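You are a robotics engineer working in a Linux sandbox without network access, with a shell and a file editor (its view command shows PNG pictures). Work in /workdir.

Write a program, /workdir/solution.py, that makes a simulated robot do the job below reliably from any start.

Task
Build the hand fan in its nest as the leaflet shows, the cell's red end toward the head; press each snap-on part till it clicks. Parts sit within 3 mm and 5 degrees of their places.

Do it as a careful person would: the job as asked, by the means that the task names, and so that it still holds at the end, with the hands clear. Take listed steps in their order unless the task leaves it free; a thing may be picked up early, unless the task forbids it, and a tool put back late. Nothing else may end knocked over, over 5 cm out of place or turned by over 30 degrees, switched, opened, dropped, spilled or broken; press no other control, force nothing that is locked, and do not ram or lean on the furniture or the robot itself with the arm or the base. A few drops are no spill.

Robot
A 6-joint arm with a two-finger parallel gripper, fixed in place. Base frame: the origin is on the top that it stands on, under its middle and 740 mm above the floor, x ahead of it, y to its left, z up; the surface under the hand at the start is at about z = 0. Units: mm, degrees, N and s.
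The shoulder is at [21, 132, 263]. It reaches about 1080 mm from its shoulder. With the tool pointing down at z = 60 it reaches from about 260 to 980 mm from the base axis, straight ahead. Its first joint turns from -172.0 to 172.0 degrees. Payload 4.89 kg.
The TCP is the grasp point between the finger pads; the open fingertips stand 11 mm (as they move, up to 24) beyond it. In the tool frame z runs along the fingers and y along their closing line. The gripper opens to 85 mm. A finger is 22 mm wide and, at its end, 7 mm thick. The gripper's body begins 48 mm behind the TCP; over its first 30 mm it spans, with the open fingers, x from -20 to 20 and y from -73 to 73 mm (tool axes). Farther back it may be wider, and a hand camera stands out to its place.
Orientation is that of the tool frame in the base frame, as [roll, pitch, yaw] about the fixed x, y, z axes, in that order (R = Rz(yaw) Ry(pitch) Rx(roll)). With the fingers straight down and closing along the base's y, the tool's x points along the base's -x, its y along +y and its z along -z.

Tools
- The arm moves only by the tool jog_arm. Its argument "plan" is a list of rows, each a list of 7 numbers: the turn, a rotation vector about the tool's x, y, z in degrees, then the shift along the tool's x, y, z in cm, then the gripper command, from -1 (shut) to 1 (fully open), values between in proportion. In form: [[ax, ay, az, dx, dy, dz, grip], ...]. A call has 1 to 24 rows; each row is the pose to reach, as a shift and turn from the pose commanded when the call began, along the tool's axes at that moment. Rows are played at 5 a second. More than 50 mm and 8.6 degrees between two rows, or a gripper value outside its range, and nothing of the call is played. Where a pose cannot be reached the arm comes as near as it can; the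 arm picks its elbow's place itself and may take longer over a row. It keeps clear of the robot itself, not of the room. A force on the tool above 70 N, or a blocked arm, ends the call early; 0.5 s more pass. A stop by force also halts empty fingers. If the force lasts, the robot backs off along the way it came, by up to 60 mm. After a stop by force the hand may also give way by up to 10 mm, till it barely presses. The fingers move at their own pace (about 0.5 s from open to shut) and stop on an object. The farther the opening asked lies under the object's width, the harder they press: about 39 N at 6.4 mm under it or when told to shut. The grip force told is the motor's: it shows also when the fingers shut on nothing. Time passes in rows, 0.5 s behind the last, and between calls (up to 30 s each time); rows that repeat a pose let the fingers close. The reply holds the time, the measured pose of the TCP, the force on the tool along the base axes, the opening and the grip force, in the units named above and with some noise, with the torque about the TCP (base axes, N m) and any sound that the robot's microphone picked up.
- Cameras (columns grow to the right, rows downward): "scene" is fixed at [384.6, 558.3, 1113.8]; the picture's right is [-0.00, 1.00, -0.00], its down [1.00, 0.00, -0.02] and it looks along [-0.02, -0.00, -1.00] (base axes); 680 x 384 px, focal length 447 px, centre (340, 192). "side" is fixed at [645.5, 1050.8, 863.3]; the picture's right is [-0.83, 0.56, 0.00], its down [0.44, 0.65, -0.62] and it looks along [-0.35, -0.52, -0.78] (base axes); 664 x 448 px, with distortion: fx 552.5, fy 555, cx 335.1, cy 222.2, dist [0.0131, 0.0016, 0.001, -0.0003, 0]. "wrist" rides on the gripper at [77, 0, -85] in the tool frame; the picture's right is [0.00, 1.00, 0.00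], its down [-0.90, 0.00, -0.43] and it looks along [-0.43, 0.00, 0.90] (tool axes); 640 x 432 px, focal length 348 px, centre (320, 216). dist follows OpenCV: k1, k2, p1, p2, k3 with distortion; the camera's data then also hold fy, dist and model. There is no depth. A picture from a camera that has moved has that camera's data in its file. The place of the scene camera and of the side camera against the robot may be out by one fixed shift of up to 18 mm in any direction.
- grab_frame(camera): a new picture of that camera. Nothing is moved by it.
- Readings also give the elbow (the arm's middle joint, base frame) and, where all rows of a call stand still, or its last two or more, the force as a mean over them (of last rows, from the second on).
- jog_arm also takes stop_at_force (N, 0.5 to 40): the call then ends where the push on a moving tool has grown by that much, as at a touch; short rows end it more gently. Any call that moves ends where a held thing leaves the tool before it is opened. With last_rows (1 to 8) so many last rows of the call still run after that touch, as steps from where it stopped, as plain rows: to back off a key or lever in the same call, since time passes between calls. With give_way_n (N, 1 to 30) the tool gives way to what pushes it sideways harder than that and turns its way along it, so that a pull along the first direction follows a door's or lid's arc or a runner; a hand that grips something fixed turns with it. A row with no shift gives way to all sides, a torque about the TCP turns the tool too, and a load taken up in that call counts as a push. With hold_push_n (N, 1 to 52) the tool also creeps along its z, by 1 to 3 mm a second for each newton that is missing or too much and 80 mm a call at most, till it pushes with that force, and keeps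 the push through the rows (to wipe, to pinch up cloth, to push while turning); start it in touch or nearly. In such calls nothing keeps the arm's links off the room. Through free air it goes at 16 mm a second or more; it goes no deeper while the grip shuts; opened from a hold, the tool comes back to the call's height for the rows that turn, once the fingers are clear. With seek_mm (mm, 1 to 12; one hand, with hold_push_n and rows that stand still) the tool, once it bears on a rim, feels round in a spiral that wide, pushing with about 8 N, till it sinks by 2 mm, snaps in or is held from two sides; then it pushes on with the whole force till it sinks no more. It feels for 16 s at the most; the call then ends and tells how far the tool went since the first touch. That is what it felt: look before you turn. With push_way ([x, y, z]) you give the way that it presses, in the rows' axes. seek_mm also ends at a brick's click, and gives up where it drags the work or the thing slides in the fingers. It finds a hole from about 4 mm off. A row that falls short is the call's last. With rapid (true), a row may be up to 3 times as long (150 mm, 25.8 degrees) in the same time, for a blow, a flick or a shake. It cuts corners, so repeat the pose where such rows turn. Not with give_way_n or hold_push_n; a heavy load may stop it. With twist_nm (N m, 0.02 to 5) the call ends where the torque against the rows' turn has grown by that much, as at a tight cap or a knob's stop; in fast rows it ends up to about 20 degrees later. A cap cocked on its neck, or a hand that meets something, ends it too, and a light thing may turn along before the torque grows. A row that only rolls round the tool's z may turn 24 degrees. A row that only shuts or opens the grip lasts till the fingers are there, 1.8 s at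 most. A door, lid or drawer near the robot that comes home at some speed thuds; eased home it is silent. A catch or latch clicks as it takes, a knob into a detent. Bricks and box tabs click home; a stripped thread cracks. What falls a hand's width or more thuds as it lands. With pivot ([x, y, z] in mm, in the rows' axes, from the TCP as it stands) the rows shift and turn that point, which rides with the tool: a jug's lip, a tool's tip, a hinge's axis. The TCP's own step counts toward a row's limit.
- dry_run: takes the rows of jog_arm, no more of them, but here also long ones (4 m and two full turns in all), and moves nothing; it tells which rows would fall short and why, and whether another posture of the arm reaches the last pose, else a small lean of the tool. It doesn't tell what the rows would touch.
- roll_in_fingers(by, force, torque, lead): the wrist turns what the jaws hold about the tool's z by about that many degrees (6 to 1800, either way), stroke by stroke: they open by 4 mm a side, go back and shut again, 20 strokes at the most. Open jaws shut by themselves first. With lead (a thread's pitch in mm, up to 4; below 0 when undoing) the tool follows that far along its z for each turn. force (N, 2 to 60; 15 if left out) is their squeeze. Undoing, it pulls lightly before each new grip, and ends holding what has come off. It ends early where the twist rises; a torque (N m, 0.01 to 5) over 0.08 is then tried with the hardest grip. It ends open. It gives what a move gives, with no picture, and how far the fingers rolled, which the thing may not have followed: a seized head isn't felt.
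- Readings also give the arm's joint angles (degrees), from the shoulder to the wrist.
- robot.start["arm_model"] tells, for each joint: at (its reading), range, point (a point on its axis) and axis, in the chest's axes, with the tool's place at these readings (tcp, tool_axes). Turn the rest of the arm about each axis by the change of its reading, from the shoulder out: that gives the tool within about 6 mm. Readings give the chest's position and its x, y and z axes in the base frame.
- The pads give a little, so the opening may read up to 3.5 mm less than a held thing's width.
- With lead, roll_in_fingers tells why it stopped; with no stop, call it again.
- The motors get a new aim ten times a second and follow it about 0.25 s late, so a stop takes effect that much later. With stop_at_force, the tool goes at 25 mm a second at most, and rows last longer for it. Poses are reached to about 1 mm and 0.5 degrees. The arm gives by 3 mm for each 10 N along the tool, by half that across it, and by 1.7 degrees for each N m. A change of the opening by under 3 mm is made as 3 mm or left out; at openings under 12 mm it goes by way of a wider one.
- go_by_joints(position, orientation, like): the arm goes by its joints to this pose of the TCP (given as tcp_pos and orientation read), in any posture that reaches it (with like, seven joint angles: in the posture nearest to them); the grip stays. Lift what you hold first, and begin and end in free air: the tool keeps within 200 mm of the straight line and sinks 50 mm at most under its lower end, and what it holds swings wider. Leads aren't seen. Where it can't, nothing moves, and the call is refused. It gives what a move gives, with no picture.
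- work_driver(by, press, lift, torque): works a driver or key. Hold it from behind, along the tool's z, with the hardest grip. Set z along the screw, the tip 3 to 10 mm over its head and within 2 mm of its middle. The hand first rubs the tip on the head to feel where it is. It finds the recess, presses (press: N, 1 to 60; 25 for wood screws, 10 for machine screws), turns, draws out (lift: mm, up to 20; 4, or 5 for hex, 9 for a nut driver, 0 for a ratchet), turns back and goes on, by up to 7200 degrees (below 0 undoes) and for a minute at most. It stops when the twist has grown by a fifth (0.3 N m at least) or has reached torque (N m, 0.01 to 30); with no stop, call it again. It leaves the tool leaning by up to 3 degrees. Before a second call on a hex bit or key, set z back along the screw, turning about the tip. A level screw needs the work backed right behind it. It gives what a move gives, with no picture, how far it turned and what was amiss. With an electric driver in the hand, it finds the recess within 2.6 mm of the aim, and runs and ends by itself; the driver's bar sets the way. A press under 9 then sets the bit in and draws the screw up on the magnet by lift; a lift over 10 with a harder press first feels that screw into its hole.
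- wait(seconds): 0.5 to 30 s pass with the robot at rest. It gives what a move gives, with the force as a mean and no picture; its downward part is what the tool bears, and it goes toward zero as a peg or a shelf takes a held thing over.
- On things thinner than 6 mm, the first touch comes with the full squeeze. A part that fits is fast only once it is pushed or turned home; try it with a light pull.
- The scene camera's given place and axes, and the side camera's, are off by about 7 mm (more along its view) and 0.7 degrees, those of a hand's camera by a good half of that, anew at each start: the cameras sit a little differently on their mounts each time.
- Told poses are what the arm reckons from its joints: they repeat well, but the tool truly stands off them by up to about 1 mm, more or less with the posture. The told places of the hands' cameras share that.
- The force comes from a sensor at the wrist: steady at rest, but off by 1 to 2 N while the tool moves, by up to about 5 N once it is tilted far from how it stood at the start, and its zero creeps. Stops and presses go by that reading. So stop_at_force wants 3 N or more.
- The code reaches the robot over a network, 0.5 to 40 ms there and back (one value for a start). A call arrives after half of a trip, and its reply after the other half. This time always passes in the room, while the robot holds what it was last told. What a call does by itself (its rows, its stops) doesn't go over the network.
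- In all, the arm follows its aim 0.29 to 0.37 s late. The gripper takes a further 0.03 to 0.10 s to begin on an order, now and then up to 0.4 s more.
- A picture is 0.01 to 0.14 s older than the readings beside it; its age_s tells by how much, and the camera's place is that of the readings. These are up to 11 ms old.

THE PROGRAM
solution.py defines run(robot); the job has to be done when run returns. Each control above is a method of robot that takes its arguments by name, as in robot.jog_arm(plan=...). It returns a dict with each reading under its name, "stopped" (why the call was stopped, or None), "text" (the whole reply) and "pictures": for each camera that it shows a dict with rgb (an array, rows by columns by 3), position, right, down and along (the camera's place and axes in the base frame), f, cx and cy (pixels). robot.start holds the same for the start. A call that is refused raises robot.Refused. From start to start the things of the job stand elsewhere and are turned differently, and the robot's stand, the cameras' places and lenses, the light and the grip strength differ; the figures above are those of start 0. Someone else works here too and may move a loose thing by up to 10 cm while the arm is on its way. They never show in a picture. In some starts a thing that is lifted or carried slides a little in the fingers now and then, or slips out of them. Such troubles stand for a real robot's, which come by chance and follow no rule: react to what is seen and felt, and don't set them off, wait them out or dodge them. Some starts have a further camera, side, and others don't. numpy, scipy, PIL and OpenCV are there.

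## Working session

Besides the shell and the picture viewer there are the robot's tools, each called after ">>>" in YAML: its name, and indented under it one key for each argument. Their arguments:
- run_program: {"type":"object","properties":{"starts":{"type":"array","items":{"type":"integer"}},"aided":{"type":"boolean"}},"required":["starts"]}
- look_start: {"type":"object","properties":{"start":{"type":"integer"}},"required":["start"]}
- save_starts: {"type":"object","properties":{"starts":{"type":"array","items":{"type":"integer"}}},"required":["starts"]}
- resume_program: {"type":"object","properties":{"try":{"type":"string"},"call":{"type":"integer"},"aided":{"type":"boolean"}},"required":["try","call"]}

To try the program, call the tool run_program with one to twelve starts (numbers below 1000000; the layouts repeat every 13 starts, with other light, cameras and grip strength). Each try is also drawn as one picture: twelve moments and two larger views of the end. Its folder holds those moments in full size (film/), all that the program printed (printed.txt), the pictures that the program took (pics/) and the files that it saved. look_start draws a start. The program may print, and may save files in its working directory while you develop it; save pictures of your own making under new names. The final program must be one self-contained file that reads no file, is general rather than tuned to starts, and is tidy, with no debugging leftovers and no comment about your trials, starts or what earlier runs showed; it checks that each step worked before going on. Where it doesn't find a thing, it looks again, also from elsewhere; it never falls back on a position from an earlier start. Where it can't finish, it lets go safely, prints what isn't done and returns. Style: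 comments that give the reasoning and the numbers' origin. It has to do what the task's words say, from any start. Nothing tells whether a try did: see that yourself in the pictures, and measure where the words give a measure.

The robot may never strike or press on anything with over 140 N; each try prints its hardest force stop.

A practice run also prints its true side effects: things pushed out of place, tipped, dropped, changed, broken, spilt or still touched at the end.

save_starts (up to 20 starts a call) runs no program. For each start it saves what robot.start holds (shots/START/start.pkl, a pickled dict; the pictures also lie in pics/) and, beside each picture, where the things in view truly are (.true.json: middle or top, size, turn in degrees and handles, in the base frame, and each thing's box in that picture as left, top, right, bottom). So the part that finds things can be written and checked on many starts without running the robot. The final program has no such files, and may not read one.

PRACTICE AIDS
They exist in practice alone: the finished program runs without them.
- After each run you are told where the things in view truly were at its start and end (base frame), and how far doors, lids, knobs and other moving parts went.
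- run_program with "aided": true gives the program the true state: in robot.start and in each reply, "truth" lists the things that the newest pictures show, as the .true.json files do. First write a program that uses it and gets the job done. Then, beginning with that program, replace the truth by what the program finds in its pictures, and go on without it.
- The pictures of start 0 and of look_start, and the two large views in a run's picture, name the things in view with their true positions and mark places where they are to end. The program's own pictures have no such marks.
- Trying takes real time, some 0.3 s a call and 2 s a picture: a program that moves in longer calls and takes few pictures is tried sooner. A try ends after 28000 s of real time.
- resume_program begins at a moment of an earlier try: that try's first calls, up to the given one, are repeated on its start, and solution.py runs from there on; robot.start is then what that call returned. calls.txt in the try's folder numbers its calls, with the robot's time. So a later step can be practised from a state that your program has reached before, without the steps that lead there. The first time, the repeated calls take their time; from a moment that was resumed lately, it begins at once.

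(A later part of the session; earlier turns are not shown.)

View /workdir/dev/m1.png

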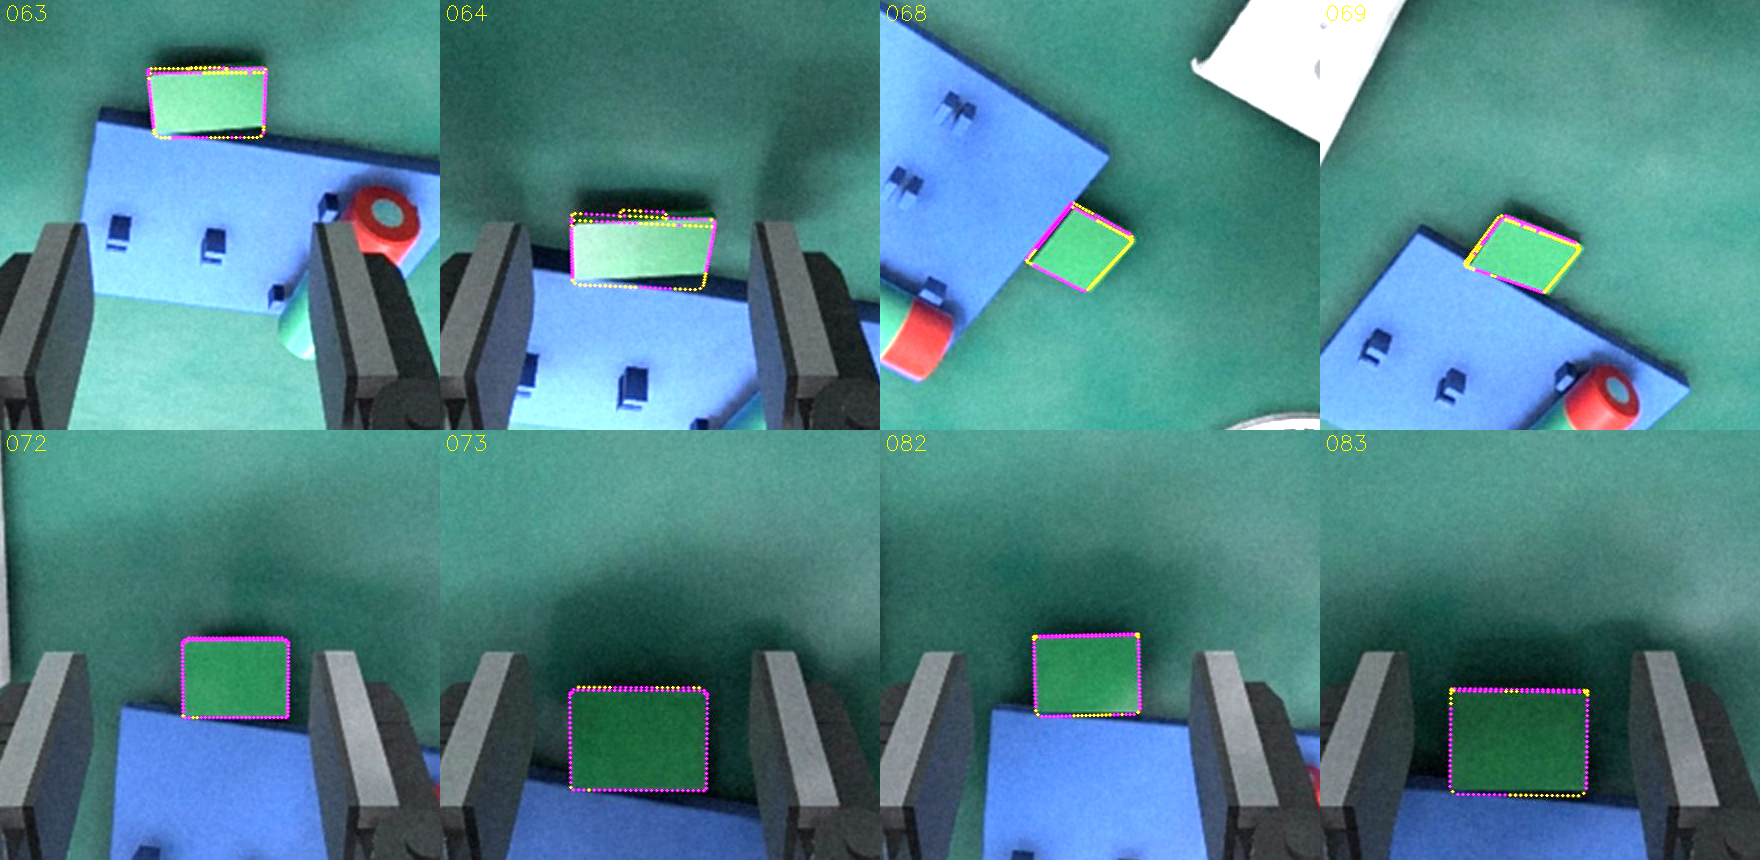

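```bash
cd /workdir && cat mk.sh && wc -l src/*.py
```

```text
#!/bin/bash
# mk.sh [dev]  -> solution.py
cd /workdir
if [ "$1" = dev ]; then cat src/[a-z]_*.py dev/wrap.py $2 > solution.py; else cat src/[a-z]_*.py > solution.py; fi
python3 -c "import ast;ast.parse(open('/workdir/solution.py').read())" && wc -l solution.py
   87 src/a_geo.py
   96 src/b_shape.py
  123 src/c_models.py
  263 src/d_vision.py
  198 src/e_arm.py
  125 src/f_room.py
  176 src/g_find.py
  301 src/h_job.py
  230 src/i_hand.py
  253 src/j_build.py
 1852 total
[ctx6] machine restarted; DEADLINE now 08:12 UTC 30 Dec
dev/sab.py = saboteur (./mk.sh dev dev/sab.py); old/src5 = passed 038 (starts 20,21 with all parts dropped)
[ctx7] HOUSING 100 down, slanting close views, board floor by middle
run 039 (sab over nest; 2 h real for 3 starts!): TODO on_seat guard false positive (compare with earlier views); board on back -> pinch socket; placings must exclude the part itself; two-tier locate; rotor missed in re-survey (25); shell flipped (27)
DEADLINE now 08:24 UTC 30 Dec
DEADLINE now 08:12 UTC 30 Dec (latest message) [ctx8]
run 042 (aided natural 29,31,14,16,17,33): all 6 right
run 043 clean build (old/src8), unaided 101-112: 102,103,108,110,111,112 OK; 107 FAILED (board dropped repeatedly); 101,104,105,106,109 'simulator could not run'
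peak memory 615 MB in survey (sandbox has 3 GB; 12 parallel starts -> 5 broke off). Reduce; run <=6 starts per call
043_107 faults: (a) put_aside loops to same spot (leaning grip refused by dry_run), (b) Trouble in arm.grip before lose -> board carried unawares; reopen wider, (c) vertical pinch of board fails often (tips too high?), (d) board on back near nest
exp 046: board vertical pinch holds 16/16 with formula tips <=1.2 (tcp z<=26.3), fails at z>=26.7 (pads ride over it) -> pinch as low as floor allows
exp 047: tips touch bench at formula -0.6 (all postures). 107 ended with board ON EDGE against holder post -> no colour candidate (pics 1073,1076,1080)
```

```bash
cd /workdir && cat src/g_find.py src/h_job.py
```

```text
# ---------------------------------------------------------------- finding things

def matches(correlate, yaws, distance, least, corner=(0, 0), mesh=MESH):
    """Scores and level poses of the peaks in the maps that correlate gives for each yaw, best first.

    The maps begin at the corner (a column and a row); peaks lie a distance apart and score over the least.
    """
    best, best_yaw = -1, 0
    for yaw in yaws:
        scores = correlate(yaw)
        best, best_yaw = np.maximum(best, scores), np.where(scores > best, yaw, best_yaw)
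    peaks = np.argwhere((best == cv2.dilate(best, np.ones((2 * distance // mesh + 1,) * 2))) & (best > least))
    found = [(best[tuple(peak)], flat(mesh * (peak[::-1] + corner) - EXTENT, best_yaw[tuple(peak)])) for peak in peaks]
    return sorted(found, key=lambda match: -match[0])


def nest_candidates(view):
    """Rough poses of the nest, best first: where a pale plate with a dark ring and two dark bars matches the map."""
    shown = view.plan(np.ones(view.size[::-1]), 15)[::2, ::2] > 0.99
    pale = np.sqrt(view.plan(view.rgb.min(2), 15))[::2, ::2]
    pale[~shown] = np.median(pale[shown])
    ticks = np.arange(-160, 161, 2 * MESH)
    grid = np.dstack([*np.meshgrid(ticks, ticks), np.zeros((len(ticks),) * 2)])

    def correlate(yaw):
        x, y, _ = np.moveaxis(apply(shift(-62.5) @ turn(Z, -yaw), grid), 2, 0)
        r = np.hypot(x, y)
        dark = ((r > 35) & (r < 50)) | ((abs(x + 60) < 7) & (abs(y) < 18)) | ((abs(x + 128) < 7) & (abs(y) < 28))
        plate = (abs(x + 62.5) < 122.5) & (abs(y) < 65) & ~dark
        # The ring gets three times the weight, so that it counts about as much as the outline.
        weight = (abs(x + 62.5) < 140) * (abs(y) < 83) * (1 + 2 * (r < 60))
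        weight = weight / weight.sum()
        pattern = plate - (weight * plate).sum()
        variance = cv2.filter2D(pale ** 2, -1, weight) - cv2.filter2D(pale, -1, weight) ** 2
        spread = np.sqrt((np.maximum(variance, 0) + 1) * (weight * pattern ** 2).sum())
        return shown * cv2.filter2D(pale, -1, weight * pattern) / spread

    # Other things correlate by 0.5 at the most.
    return [F @ shift(62.5) for _, F in matches(correlate, range(0, 360, 5), 60, 0.52, mesh=2 * MESH)]


def mosaic(views, images, z):
    """The mean of the views' images on the map at the height z; pixels that are nan do not count."""
    total, weights = 0, 1e-4
    for view, image in zip(views, images):
        weight = view.clarity * ~np.isnan(image)
        total, weights = total + view.plan(weight * np.nan_to_num(image), z), weights + view.plan(weight, z)
    return total / weights


def coloured(look, T):
    """The bodies of a thing at the pose T that have its colour."""
    return look.shape.placed(T) if look.patch is None else [apply(T, look.patch)]


def candidates(patches, look, least):
    """Level poses at which the thing's footprint has the colour and the band around it has not, with their scores."""
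    size = int(norm(look.shape.corners, axis=1).max() / MESH) + 8
    x, y, width, height = cv2.boundingRect(cv2.dilate((patches > 2 * least).astype(np.uint8), np.ones((21, 21))))
    if not width:
        return []
    patches = patches[y:y + height, x:x + width]

    def correlate(yaw):
        footprint = np.zeros((2 * size + 1,) * 2, np.float32)
        for body in coloured(look, turn(Z, yaw) @ look.lying):
            cv2.fillConvexPoly(footprint, cv2.convexHull((body[:, :2] / MESH + size).round().astype(np.int32)), 1)
        band = cv2.dilate(footprint, disc(10)) - cv2.dilate(footprint, disc(2))
        pattern = footprint / footprint.sum() - band / band.sum()
        return cv2.filter2D(patches, -1, pattern, borderType=cv2.BORDER_CONSTANT)

    return matches(correlate, range(0, look.period or 1, 12), 16, least, (x, y))


def best_views(views, shape, T):
    """The one or two views that show most of the shape from nearest by."""
    def quality(view):
        corners = view.project(apply(T, shape.corners))
        columns, rows = corners[view.inside(corners)].astype(int).T
        return (view.clarity[rows, columns] ** 0.3).sum() / norm(at(view.camera) - at(T))

    views = sorted(views, key=quality, reverse=True)[:2]
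    return [view for view in views if quality(view) >= 0.4 * quality(views[0])]


def measure(views, look, T, radius, swivel):
    """Fits a thing that lies within a radius and a swivel of the pose T; gives its pose and the support."""
    F = T @ inv(look.lying)
    yaws = range(-swivel, swivel + 1, 3) if look.period else (0,)
    heights, _, pitches = ((-play, 0, play) if play > 1 else (0,) for play in look.play)
    guesses = [F @ turn(Z, yaw) @ shift(z=z) @ turn(Y, pitch) @ look.lying
               for yaw in yaws for z in heights for pitch in pitches]
    freedom = (4, 4, *look.play, 4 * bool(look.period))
    fits = [refine(views, look.shape, S, freedom, (4, 3, 2, 1.5), S @ inv(look.lying))
            for S in search(views[:1], look.shape, guesses, lattice(radius, 0.8))[:len(heights) + len(pitches) - 1]]
    return max(fits, key=lambda fit: fit[1], default=(T, 0))


def end_for_end(look, T):
    middle = pose(apply(T, look.shape.middle))
    return middle @ turn(Z, 180) @ inv(middle) @ T


def identify(views, look, F):
    """Fits a thing at a candidate's level pose, whose colour patch does not tell which end is which."""
    views = best_views(views, look.shape, F @ look.lying)
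    if look.shape is CELL:
        return measure(views, look, F @ look.lying, 6, 180)
    ends = [F @ look.lying, end_for_end(look, F @ look.lying)][:1 + (look.period == 360)]
    return max((measure(views, look, T, 10, 36 if look.period < 360 else 12) for T in ends), key=lambda fit: fit[1])


def attitudes(look):
    """All the ways in which a thing may be turned, 15 degrees apart, or 12 mm at the ends of a long thing."""
    step = min(15, int(700 / look.shape.radius))
    spins = [turn(Y, -90)] if look.shape is CELL else [turn(Z, spin) for spin in range(0, look.period or 1, step)]
    return [turn(Z, yaw) @ turn(Y, tilt) @ spin for tilt in range(0, look.tumble + 1, step) for spin in spins
            for yaw in np.linspace(0, 360, max(1, round(360 / step * np.sin(np.radians(tilt)))), endpoint=False)]


def evidence(views, shape, T):
    """The number of the shape's edge points that show, less half the number of those that should and do not."""
    total = 0
    for view in views:
        _, pixels, normals = view.outline(shape, T)
        if len(pixels):
            shows = abs(view.nearest_edges(pixels, normals, 1.5)) < 1
            total += len(distinct(pixels[shows])) - len(distinct(pixels[~shows])) / 2
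    return total


def hole_in_sight(views, T):
    """Above 0 if the views show the dark hole in the underside of a knob at T, under 0 if they show a plain face."""
    hole, face = (apply(T, circle(radius, 0)) for radius in (1.2, 6))
    return sum(0.7 - view.brightness(hole) / view.brightness(face)
               for view in views if unit(at(T) - at(view.camera)) @ T[:3, 2] > 0.3)


def right_way_round(name, views, T):
    """Whether the cell's red end or the board's white socket is where the pose T has it; edges hardly tell that."""
    if name == 'cell':
        return max(view.tint(coloured(LOOKS[name], T), 'red') for view in views) > 0.3
    # The socket's top reads 0.8 or more, the dark components at the board's other end 0.3 or less.
    socket = apply(T, rectangle(-3.2, -2.2, -3, 3, 17.6))
    return name != 'board' or np.median([view.brightness(socket) for view in views]) > 0.5


def measure_fallen(views, masks, look, places, anchor):
    """Fits a thing that may lie any way up, with its anchor point at that of the places which the masks show best."""
    shape, places = look.shape, places.reshape(-1, 3)
    size = shape.radius * views[0].focal[0] / views[0].camera[2, 3]  # in pixels
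    votes = np.zeros(len(places))
    for view, mask in zip(views, masks):
        pixels = view.project(places)
        columns, rows = pixels[view.inside(pixels)].round().astype(int).T
        votes[view.inside(pixels)] += cv2.GaussianBlur(mask.astype(np.float32), (0, 0), size / 3)[rows, columns] ** 0.5
    if votes.max() < 0.2 * len(views):
        return shift(), 0
    guesses = [pose(places[votes.argmax()]) @ R @ pose(-anchor) for R in attitudes(look)]
    step = 1.5 + shape.radius / 25
    guesses = search(views, shape, guesses, lattice(5 * step, step, 6 * step), 1 + size / 25)[:60]
    freedom = (5, 5, 5, 10 * (shape is not CELL), 10, 10 * bool(look.period))

    def best(guesses):
        guesses = search(views, shape, guesses, lattice(4, 1, 4), 1 + size / 60)[:30]
        fits = [refine(views, shape, T, freedom, (7, 5, 3, 2, 1.5), T @ pose(shape.middle)) for T in guesses]
        return max(fits, key=lambda fit: evidence(views, shape, fit[0]))[0]

    # Many a part has nearly the same outline when it is turned over or end for end.
    T = best(guesses)
    flips = [pose(shape.middle) @ turn(axis, 180) @ pose(-shape.middle) for axis in (X, Y, Z)]
    T = best([T] + [shift(z=z) @ T @ flip for flip in flips for z in (-5, 0, 5)])
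    if shape is KNOB:
        T = max((T, T @ flips[0]), key=lambda T: hole_in_sight(views, T))
    return refine(views, shape, T, freedom, (2, 1.5), T @ pose(shape.middle))

def gaze(place, yaw, height, slant=0.27):
    """The upright tool pose that puts the camera this high over a place, and slant times as far to one side.

    At a slant of 0.27 the place is in the finger-free part of the picture, at 0.7 between the open fingers.
    """
    return flat(place, yaw) @ shift(slant * height - CAMERA[0, 3], 0, height + CAMERA[2, 3]) @ DOWN


class Surveyor:
    """Takes the hand camera about and keeps the room's list of things up to date."""

    def __init__(self, robot):
        self.robot, self.arm = robot, Arm(robot)
        self.room = Room(self.arm.linkage)
        self.mount = np.eye(4)
        self.loose = list(LOOKS)  # the things that lie about
        self.looks = dict(LOOKS)  # how each of them lies now
        self.lost = {}  # name: where a thing was when it went missing
        self.stations = []  # the tool poses from which the nest is watched,
        self.earlier = {}  # and the views from there after the last step that worked, by the station's number

    def look(self):
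        picture = self.robot.grab_frame(camera='wrist')['pictures']['wrist']
        return View(picture, self.mount, at(self.arm.pose), self.arm.gap)

    def hand(self):
        return hand_points(round(max(self.arm.gap, self.arm.opening)))

    def pace(self):
        return 1

    def reach(self, T, onward=(), via=()):
        """Goes to T, by way of via if it can, if the robot can get there and on through the onward poses."""
        hand, here, linkage = self.hand(), self.arm.goal, self.arm.linkage
        for stops in ([here, *via, T], [here, T], [here, linkage.at_ease(here), linkage.at_ease(T), T]):
            rows = all(map(linkage.solve, stops)) and self.room.route(stops, hand, self.pace())
            if rows and self.arm.accepts([*rows, *onward]):
                self.arm.follow(rows)
                return True
        return False

    def go(self, *targets, via=lambda T: ()):
        """Goes to the first of the poses that the robot can get to, and gives its number."""
        for number, T in enumerate(targets):
            if self.reach(T, via=via(T)):
                return number
        raise Trouble('no way leads there')

    def view_from(self, place, yaws, height, slant=0.27, leans=(0,)):
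        """A view of a place. Leaning from or toward the base, the hand gets to places that are too near or too far."""
        hand, relief, across = self.hand(), self.room.relief(20), np.cross(Z, place - self.arm.linkage.origin)
        poses = [pose(place) @ turn(across, lean) @ pose(-place) @ gaze(place, yaw, height, slant)
                 for lean in leans for yaw in yaws]
        self.go(*(T for T in poses if self.room.fits(T, hand, relief)))
        return self.look()

    def views_round(self, place, yaw, height, slant=0.27, leans=(0, 15, -15, 30, -30)):
        """Yields views of a place from one side after the other, as far as the arm gets there."""
        self.arm.opening = WIDEST
        for side in (180, 90, 270, 0):
            with contextlib.suppress(Trouble):
                yield self.view_from(place, yaw + side + np.array([0, 20, -20]), height, slant, leans)

    def watch_nest(self):
        self.arm.opening = WIDEST
        views = {number: self.look() for number, T in self.stations if self.reach(T)}
        self.stations.reverse()  # the next round begins where this one ended
        return views

    def find_nest(self):
        # With the camera 420 mm up, the fingers pass over all things, of which the leaflet is the highest.
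        self.arm.move(flat(at(self.arm.goal), bearing(self.arm.goal[:3, 0]), 335) @ DOWN)
        pictures, origin = self.robot.start['pictures'], self.arm.linkage.origin
        for aside in (-30, 30, 0, None):
            for N in (N for name in ('scene', 'wrist') for N in nest_candidates(View(pictures[name]))[:2]):
                self.room.things['nest'] = NEST, N
                view = self.view_from(at(N), bearing(N[:3, 0]) + np.array([180, 160, 200, 135, 225]), 420)
                N = search([view], NEST, [N @ turn(Z, d) for d in range(-6, 7, 2)], lattice(50, 1.5))[0]
                N, support = refine([view], NEST, N, (5, 5, 4, 0, 0, 3))
                if support > 0.4:
                    self.room.things['nest'] = NEST, flat(at(N), bearing(N[:3, 0]))
                    return view
                del self.room.things['nest']
            if aside is not None:
                # The arm may be hiding the nest. The scene camera hangs over the bench, so there is room near it.
                angle = bearing(pictures['scene']['position'] - origin) + aside
                self.go(gaze(origin + 500 * heading(angle), angle + 180, 420))
                pictures = {name: self.robot.grab_frame(camera=name)['pictures'][name] for name in ('scene', 'wrist')}
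        raise Trouble('the nest is not to be seen')

    def find_leaflet(self, view):
        guesses = [self.room['nest'] @ shift(110, y) @ turn(Z, yaw) for y in range(-210, 211, 70)
                   for yaw in range(-12, 13)]
        L, support = refine([view], LEAFLET, search([view], LEAFLET, guesses, lattice(70, 2))[0], (5, 5, 0, 0, 0, 3))
        self.room.things['leaflet'] = LEAFLET, L

    def calibrate(self, first):
        """Finds how the hand camera truly sits: only then do views of the nest from all sides agree."""
        N = self.room['nest']
        views = [first, *self.views_round(apply(N, (-50, 0, 0)), bearing(N[:3, 0]), 200, leans=[0])]
        guesses = [shift(z=z) @ N for z in range(-18, 19, 3)]
        rough = [search([view], NEST, guesses, lattice(24, 1))[0] for view in views]
        seen = [refine([view], NEST, T, (5, 5, 5, 0.5, 0.5, 3), (5, 3, 2))[0] for view, T in zip(views, rough)]
        # The camera's told place is off by some 4 mm and 0.5 degrees.
        N, support = refine(views, NEST, N, (5, 5, 0, 0, 0, 3), (2, 3, 2, 1.5), None, (4, 4, 7, 0.5, 0.5, 0.5), seen)
        if support < 0.6:
            raise Trouble('the views of the nest do not agree')
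        self.room.things['nest'] = NEST, N
        self.mount = inv(first.told) @ first.camera
        self.earlier = dict(enumerate(views[1:]))
        self.stations = sorted(((number, view.hand) for number, view in self.earlier.items()),
                               key=lambda station: self.arm.linkage.solve(station[1])[0][5])
        return views

    def overviews(self, height):
        """Pictures that between them show all of the bench in front of the leaflet, as far as the arm reaches."""
        N, linkage = self.room['nest'], self.arm.linkage
        places = apply(N, list(itertools.product(range(-430, 140, 40), range(-500, 501, 40), [0])))
        radii = norm((places - linkage.origin)[:, :2], axis=1)
        places = places[(radii > 130) & (radii < 1050)]
        hand, relief = self.hand(), self.room.relief(20)
        stations = [gaze(place, yaw, height) for place in places[::3] for yaw in range(0, 360, 45)]
        stations = [T for T in stations if norm((at(T) - linkage.origin)[:2]) > 370 and linkage.margin(T) > 5
                    and self.room.fits(T, hand, relief)]
        # The fingers leave the picture free down to a little under its middle; a border keeps whole parts inside.
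        lens = View(self.robot.start['pictures']['wrist'])
        pixels = np.array([lens.project(places, T @ CAMERA) for T in stations])
        shows = lens.inside(pixels, 35) & (pixels[..., 1] < lens.centre[1] + 0.13 * lens.focal[1])
        views, unseen = [], np.ones(len(places), bool)
        while (shows & unseen).sum(1).max() > 4:
            travel = [norm(at(T) - at(self.arm.goal)) + 2 * apart(T, self.arm.goal)[1] for T in stations]
            best = np.argsort(np.divide(travel, 60) - (shows & unseen).sum(1) - 99 * (shows & unseen).any(1))[:12]
            unseen &= ~shows[best[self.go(*(stations[k] for k in best))]]
            views.append(self.look())
        return views

    def likeness(self, name, view):
        """For each pixel, from 0 to 1, how much it has the thing's colour; nan where a known thing may have it too."""
        colour, plates = LOOKS[name].colour, {'rest', 'holder'}
        alike = {other for other, look in LOOKS.items() if look.colour == colour}
        known = view.silhouette(self.room.bodies({'leaflet', 'nest', 'fan', 'shell', 'cell'} | alike))
        image = np.where(known, np.nan, view.colours[colour])
        if name in self.lost and name not in plates and colour in ('blue', 'green'):
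            # It may have fallen on a blue plate, whose sheen also tints the board. The plates' rims are left out.
            mask = view.silhouette(self.room.bodies(plates), 1).astype(np.uint8)
            mask = cv2.erode(mask, np.ones((7, 7))) > 0
            mask &= ~view.silhouette(view.robot + self.room.bodies(set(self.room.things) - plates))
            if mask.any():
                image[mask] = view.off_hue(mask)[mask]
        return image

    def patches(self, name, views):
        """Scores and level poses of the best four patches on the bench that have about the thing's colour and size."""
        look, found = LOOKS[name], []
        least = 0.12 if name == 'board' else 0.25  # a board that stands on edge fills little of its footprint
        images = (self.likeness(name, view) for view in views)
        for score, F in views and candidates(mosaic(views, images, look.height), look, least):
            x, y, _ = apply(inv(self.room['nest']), at(F))
            if -480 < x < 250 and abs(y) < 620:
                found.append((score, shift(z=self.room.floor(at(F)) * (look.tumble > 90)) @ F))
        return found[:4]

    def enter(self, name, T, look=None):
        self.looks[name] = look or LOOKS[name]
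        self.room.things[name] = LOOKS[name].shape, T
        self.lost.pop(name, None)

    def lose(self, name):
        self.lost[name] = at(self.room.things.pop(name)[1]) * (1, 1, 0)

    def find_all(self, names, views):
        """Looks for things that lie as they usually do, the larger ones first."""
        for name in names:
            self.room.things.pop(name, None)
        for name in names:
            fits = [(score, *identify(views, LOOKS[name], F)) for score, F in self.patches(name, views)]
            score, T, support = max(fits, key=lambda fit: fit[0] * fit[2], default=(0, None, 0))
            if score * support > 0.2:
                self.enter(name, T)

    def survey(self):
        view = self.find_nest()
        self.find_leaflet(view)
        views = self.calibrate(view)
        self.find_leaflet(view)
        self.find_all(self.loose, views + self.overviews(360))

    def check_neighbours(self, place, views):
        """Measures the things round a place anew: a falling part may have knocked them, and the fingers pass close."""
        for name in self.loose:
            look = self.looks[name]
            if name in self.room.things and norm(self.room.bodies([name])[0] - place, axis=1).min() < 70:
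                T, support = measure(best_views(views, look.shape, self.room[name]), look, self.room[name], 12, 12)
                if support > 0.5:
                    self.enter(name, T, look)

    def on_bench(self, name, views):
        """Yields fits for the patches in the views, each made from all sides close by."""
        look = LOOKS[name]
        anchor = look.shape.middle if look.patch is None else look.patch.mean(0)
        for _, F in self.patches(name, views)[:3]:
            place = apply(F @ look.lying, anchor)
            yaw, height = bearing(place - self.arm.linkage.origin), 150 + look.shape.radius
            # Only a slanting view shows the end faces of a small part that lies on its side.
            close = list(self.views_round(place, yaw, height, 0.7 if look.shape.radius < 30 else 0.27))
            if close:
                self.check_neighbours(place, close)
                masks = [np.nan_to_num(self.likeness(name, view)) for view in close]
                yield measure_fallen(close, masks, look, place + lattice(21, 3, 9), anchor)

    def in_nest(self, name):
        """Yields a fit for what is new on the nest and the fan. Pale on pale, a part shows only as a change."""
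        views = {number: view for number, view in self.watch_nest().items() if number in self.earlier}
        masks = [view.changes(self.earlier[number]) for number, view in views.items()]
        for view, mask in zip(views.values(), masks):
            view.keep(mask > 0.3)
        if views:
            places = apply(self.room['nest'], np.mgrid[-195:70:3, -75:76:3, 10:75:3].reshape(3, -1).T)
            yield measure_fallen(list(views.values()), masks, LOOKS[name], places, LOOKS[name].shape.middle)

    def near_last_place(self, name):
        """Yields fits for a thing around the place where it went missing."""
        place = self.lost[name]
        beside = self.room.beside_nest(place)
        if beside < 15:
            yield from self.in_nest(name)
        views = self.views_round(place, bearing(place - self.arm.linkage.origin), 330)
        yield from self.on_bench(name, list(itertools.islice(views, 3)))
        if 15 <= beside < 200:
            yield from self.in_nest(name)

    def all_over(self, name, height):
        """Yields fits for a thing anywhere on the bench. The others may have been moved too, so they are found anew."""
        views = self.overviews(height)
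        self.find_all([other for other in self.loose if other != name and self.looks[other] is LOOKS[other]], views)
        yield from self.on_bench(name, views)

    def seek(self, name):
        """Gives the pose of a missing thing. Right fits show half of their edges or more, false ones up to half."""
        best = None, 0
        searches = [self.near_last_place(name)] if name in self.lost else []
        for fits in (*searches, self.all_over(name, 330), self.all_over(name, 260)):
            for fit in fits:
                best = max(best, fit, key=lambda fit: fit[1])
                if best[1] > 0.6:
                    break
            if best[1] > 0.45:
                break
        if best[1] < 0.38:
            raise Missing(f'the {name} is nowhere to be seen')
        return best[0]

    def locate(self, name):
        """Makes sure that the room has the thing, and notes how it lies."""
        if name in self.room.things:
            return
        usual, T = LOOKS[name], self.seek(name)
        if name == 'board' and T[2, 0] > 0.98 and T[2, 2] > 0:
            # On its components its two ends look alike, but the top edge is the lower one.
            T = T @ shift(z=9.9) @ turn(X, 180) @ shift(z=-9.9)
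        fallen = usual._replace(colour=None, period=360)
        for look in [usual] + [fallen._replace(lying=BOARD_ON_BACK)] * (name == 'board'):
            F = T @ inv(look.lying)
            level = flat(at(F), bearing(F[:3, 0]), self.room.floor(at(F)) * (look.tumble > 0))
            if np.less(apart(F, level), (3, 8)).all():
                self.enter(name, level @ look.lying, look)
                return
        self.enter(name, T, fallen._replace(lying=inv(flat(apply(T, usual.shape.middle), 0)) @ T, play=(0.5, 1, 1)))

    def fallen(self, name):
        return self.looks[name].colour is None

    def stands(self, name):
        """Whether this is the board, standing in the holder's slot."""
        return self.looks[name] is STANDING_BOARD

    def sight(self, name, view, radius, swivel):
        """Measures a loose thing anew from close by."""
        look, T = self.looks[name], self.room[name]
        if self.stands(name):
            # It leans in the slot by a few degrees.
            H = self.sight('holder', view, radius, 3)
            foot = min((H @ slot for slot in SLOTS), key=lambda foot: apart(foot, T)[1])
            T = search([view], look.shape, [foot @ turn(Y, pitch) for pitch in range(-8, 9, 2)], lattice(0, 1))[0]
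            T, support = refine([view], look.shape, T, (0.2, 2, 0.1, 0, 5, 2), (4, 3, 2, 1.5))
        else:
            if name == 'holder' and 'cell' in self.room.things:
                view.hide(*self.room.things['cell'])
            T, support = measure([view], look, T, radius, swivel)
            if name in ('board', 'cover') and not self.fallen(name):
                # From far above, their two ends look much the same.
                other, better = measure([view], look, end_for_end(look, T), 4, 3)
                if better > max(0.6, support + 0.1):
                    self.enter(name, other)
                    raise Trouble(f'the {name} lies the other way round')
        if support < 0.3 if self.fallen(name) else support < 0.4 or view.tint(coloured(look, T), look.colour) < 0.3:
            self.lose(name)
            raise Trouble(f'the {name} is no longer where it was seen')
        self.enter(name, T, look)
        return T
```

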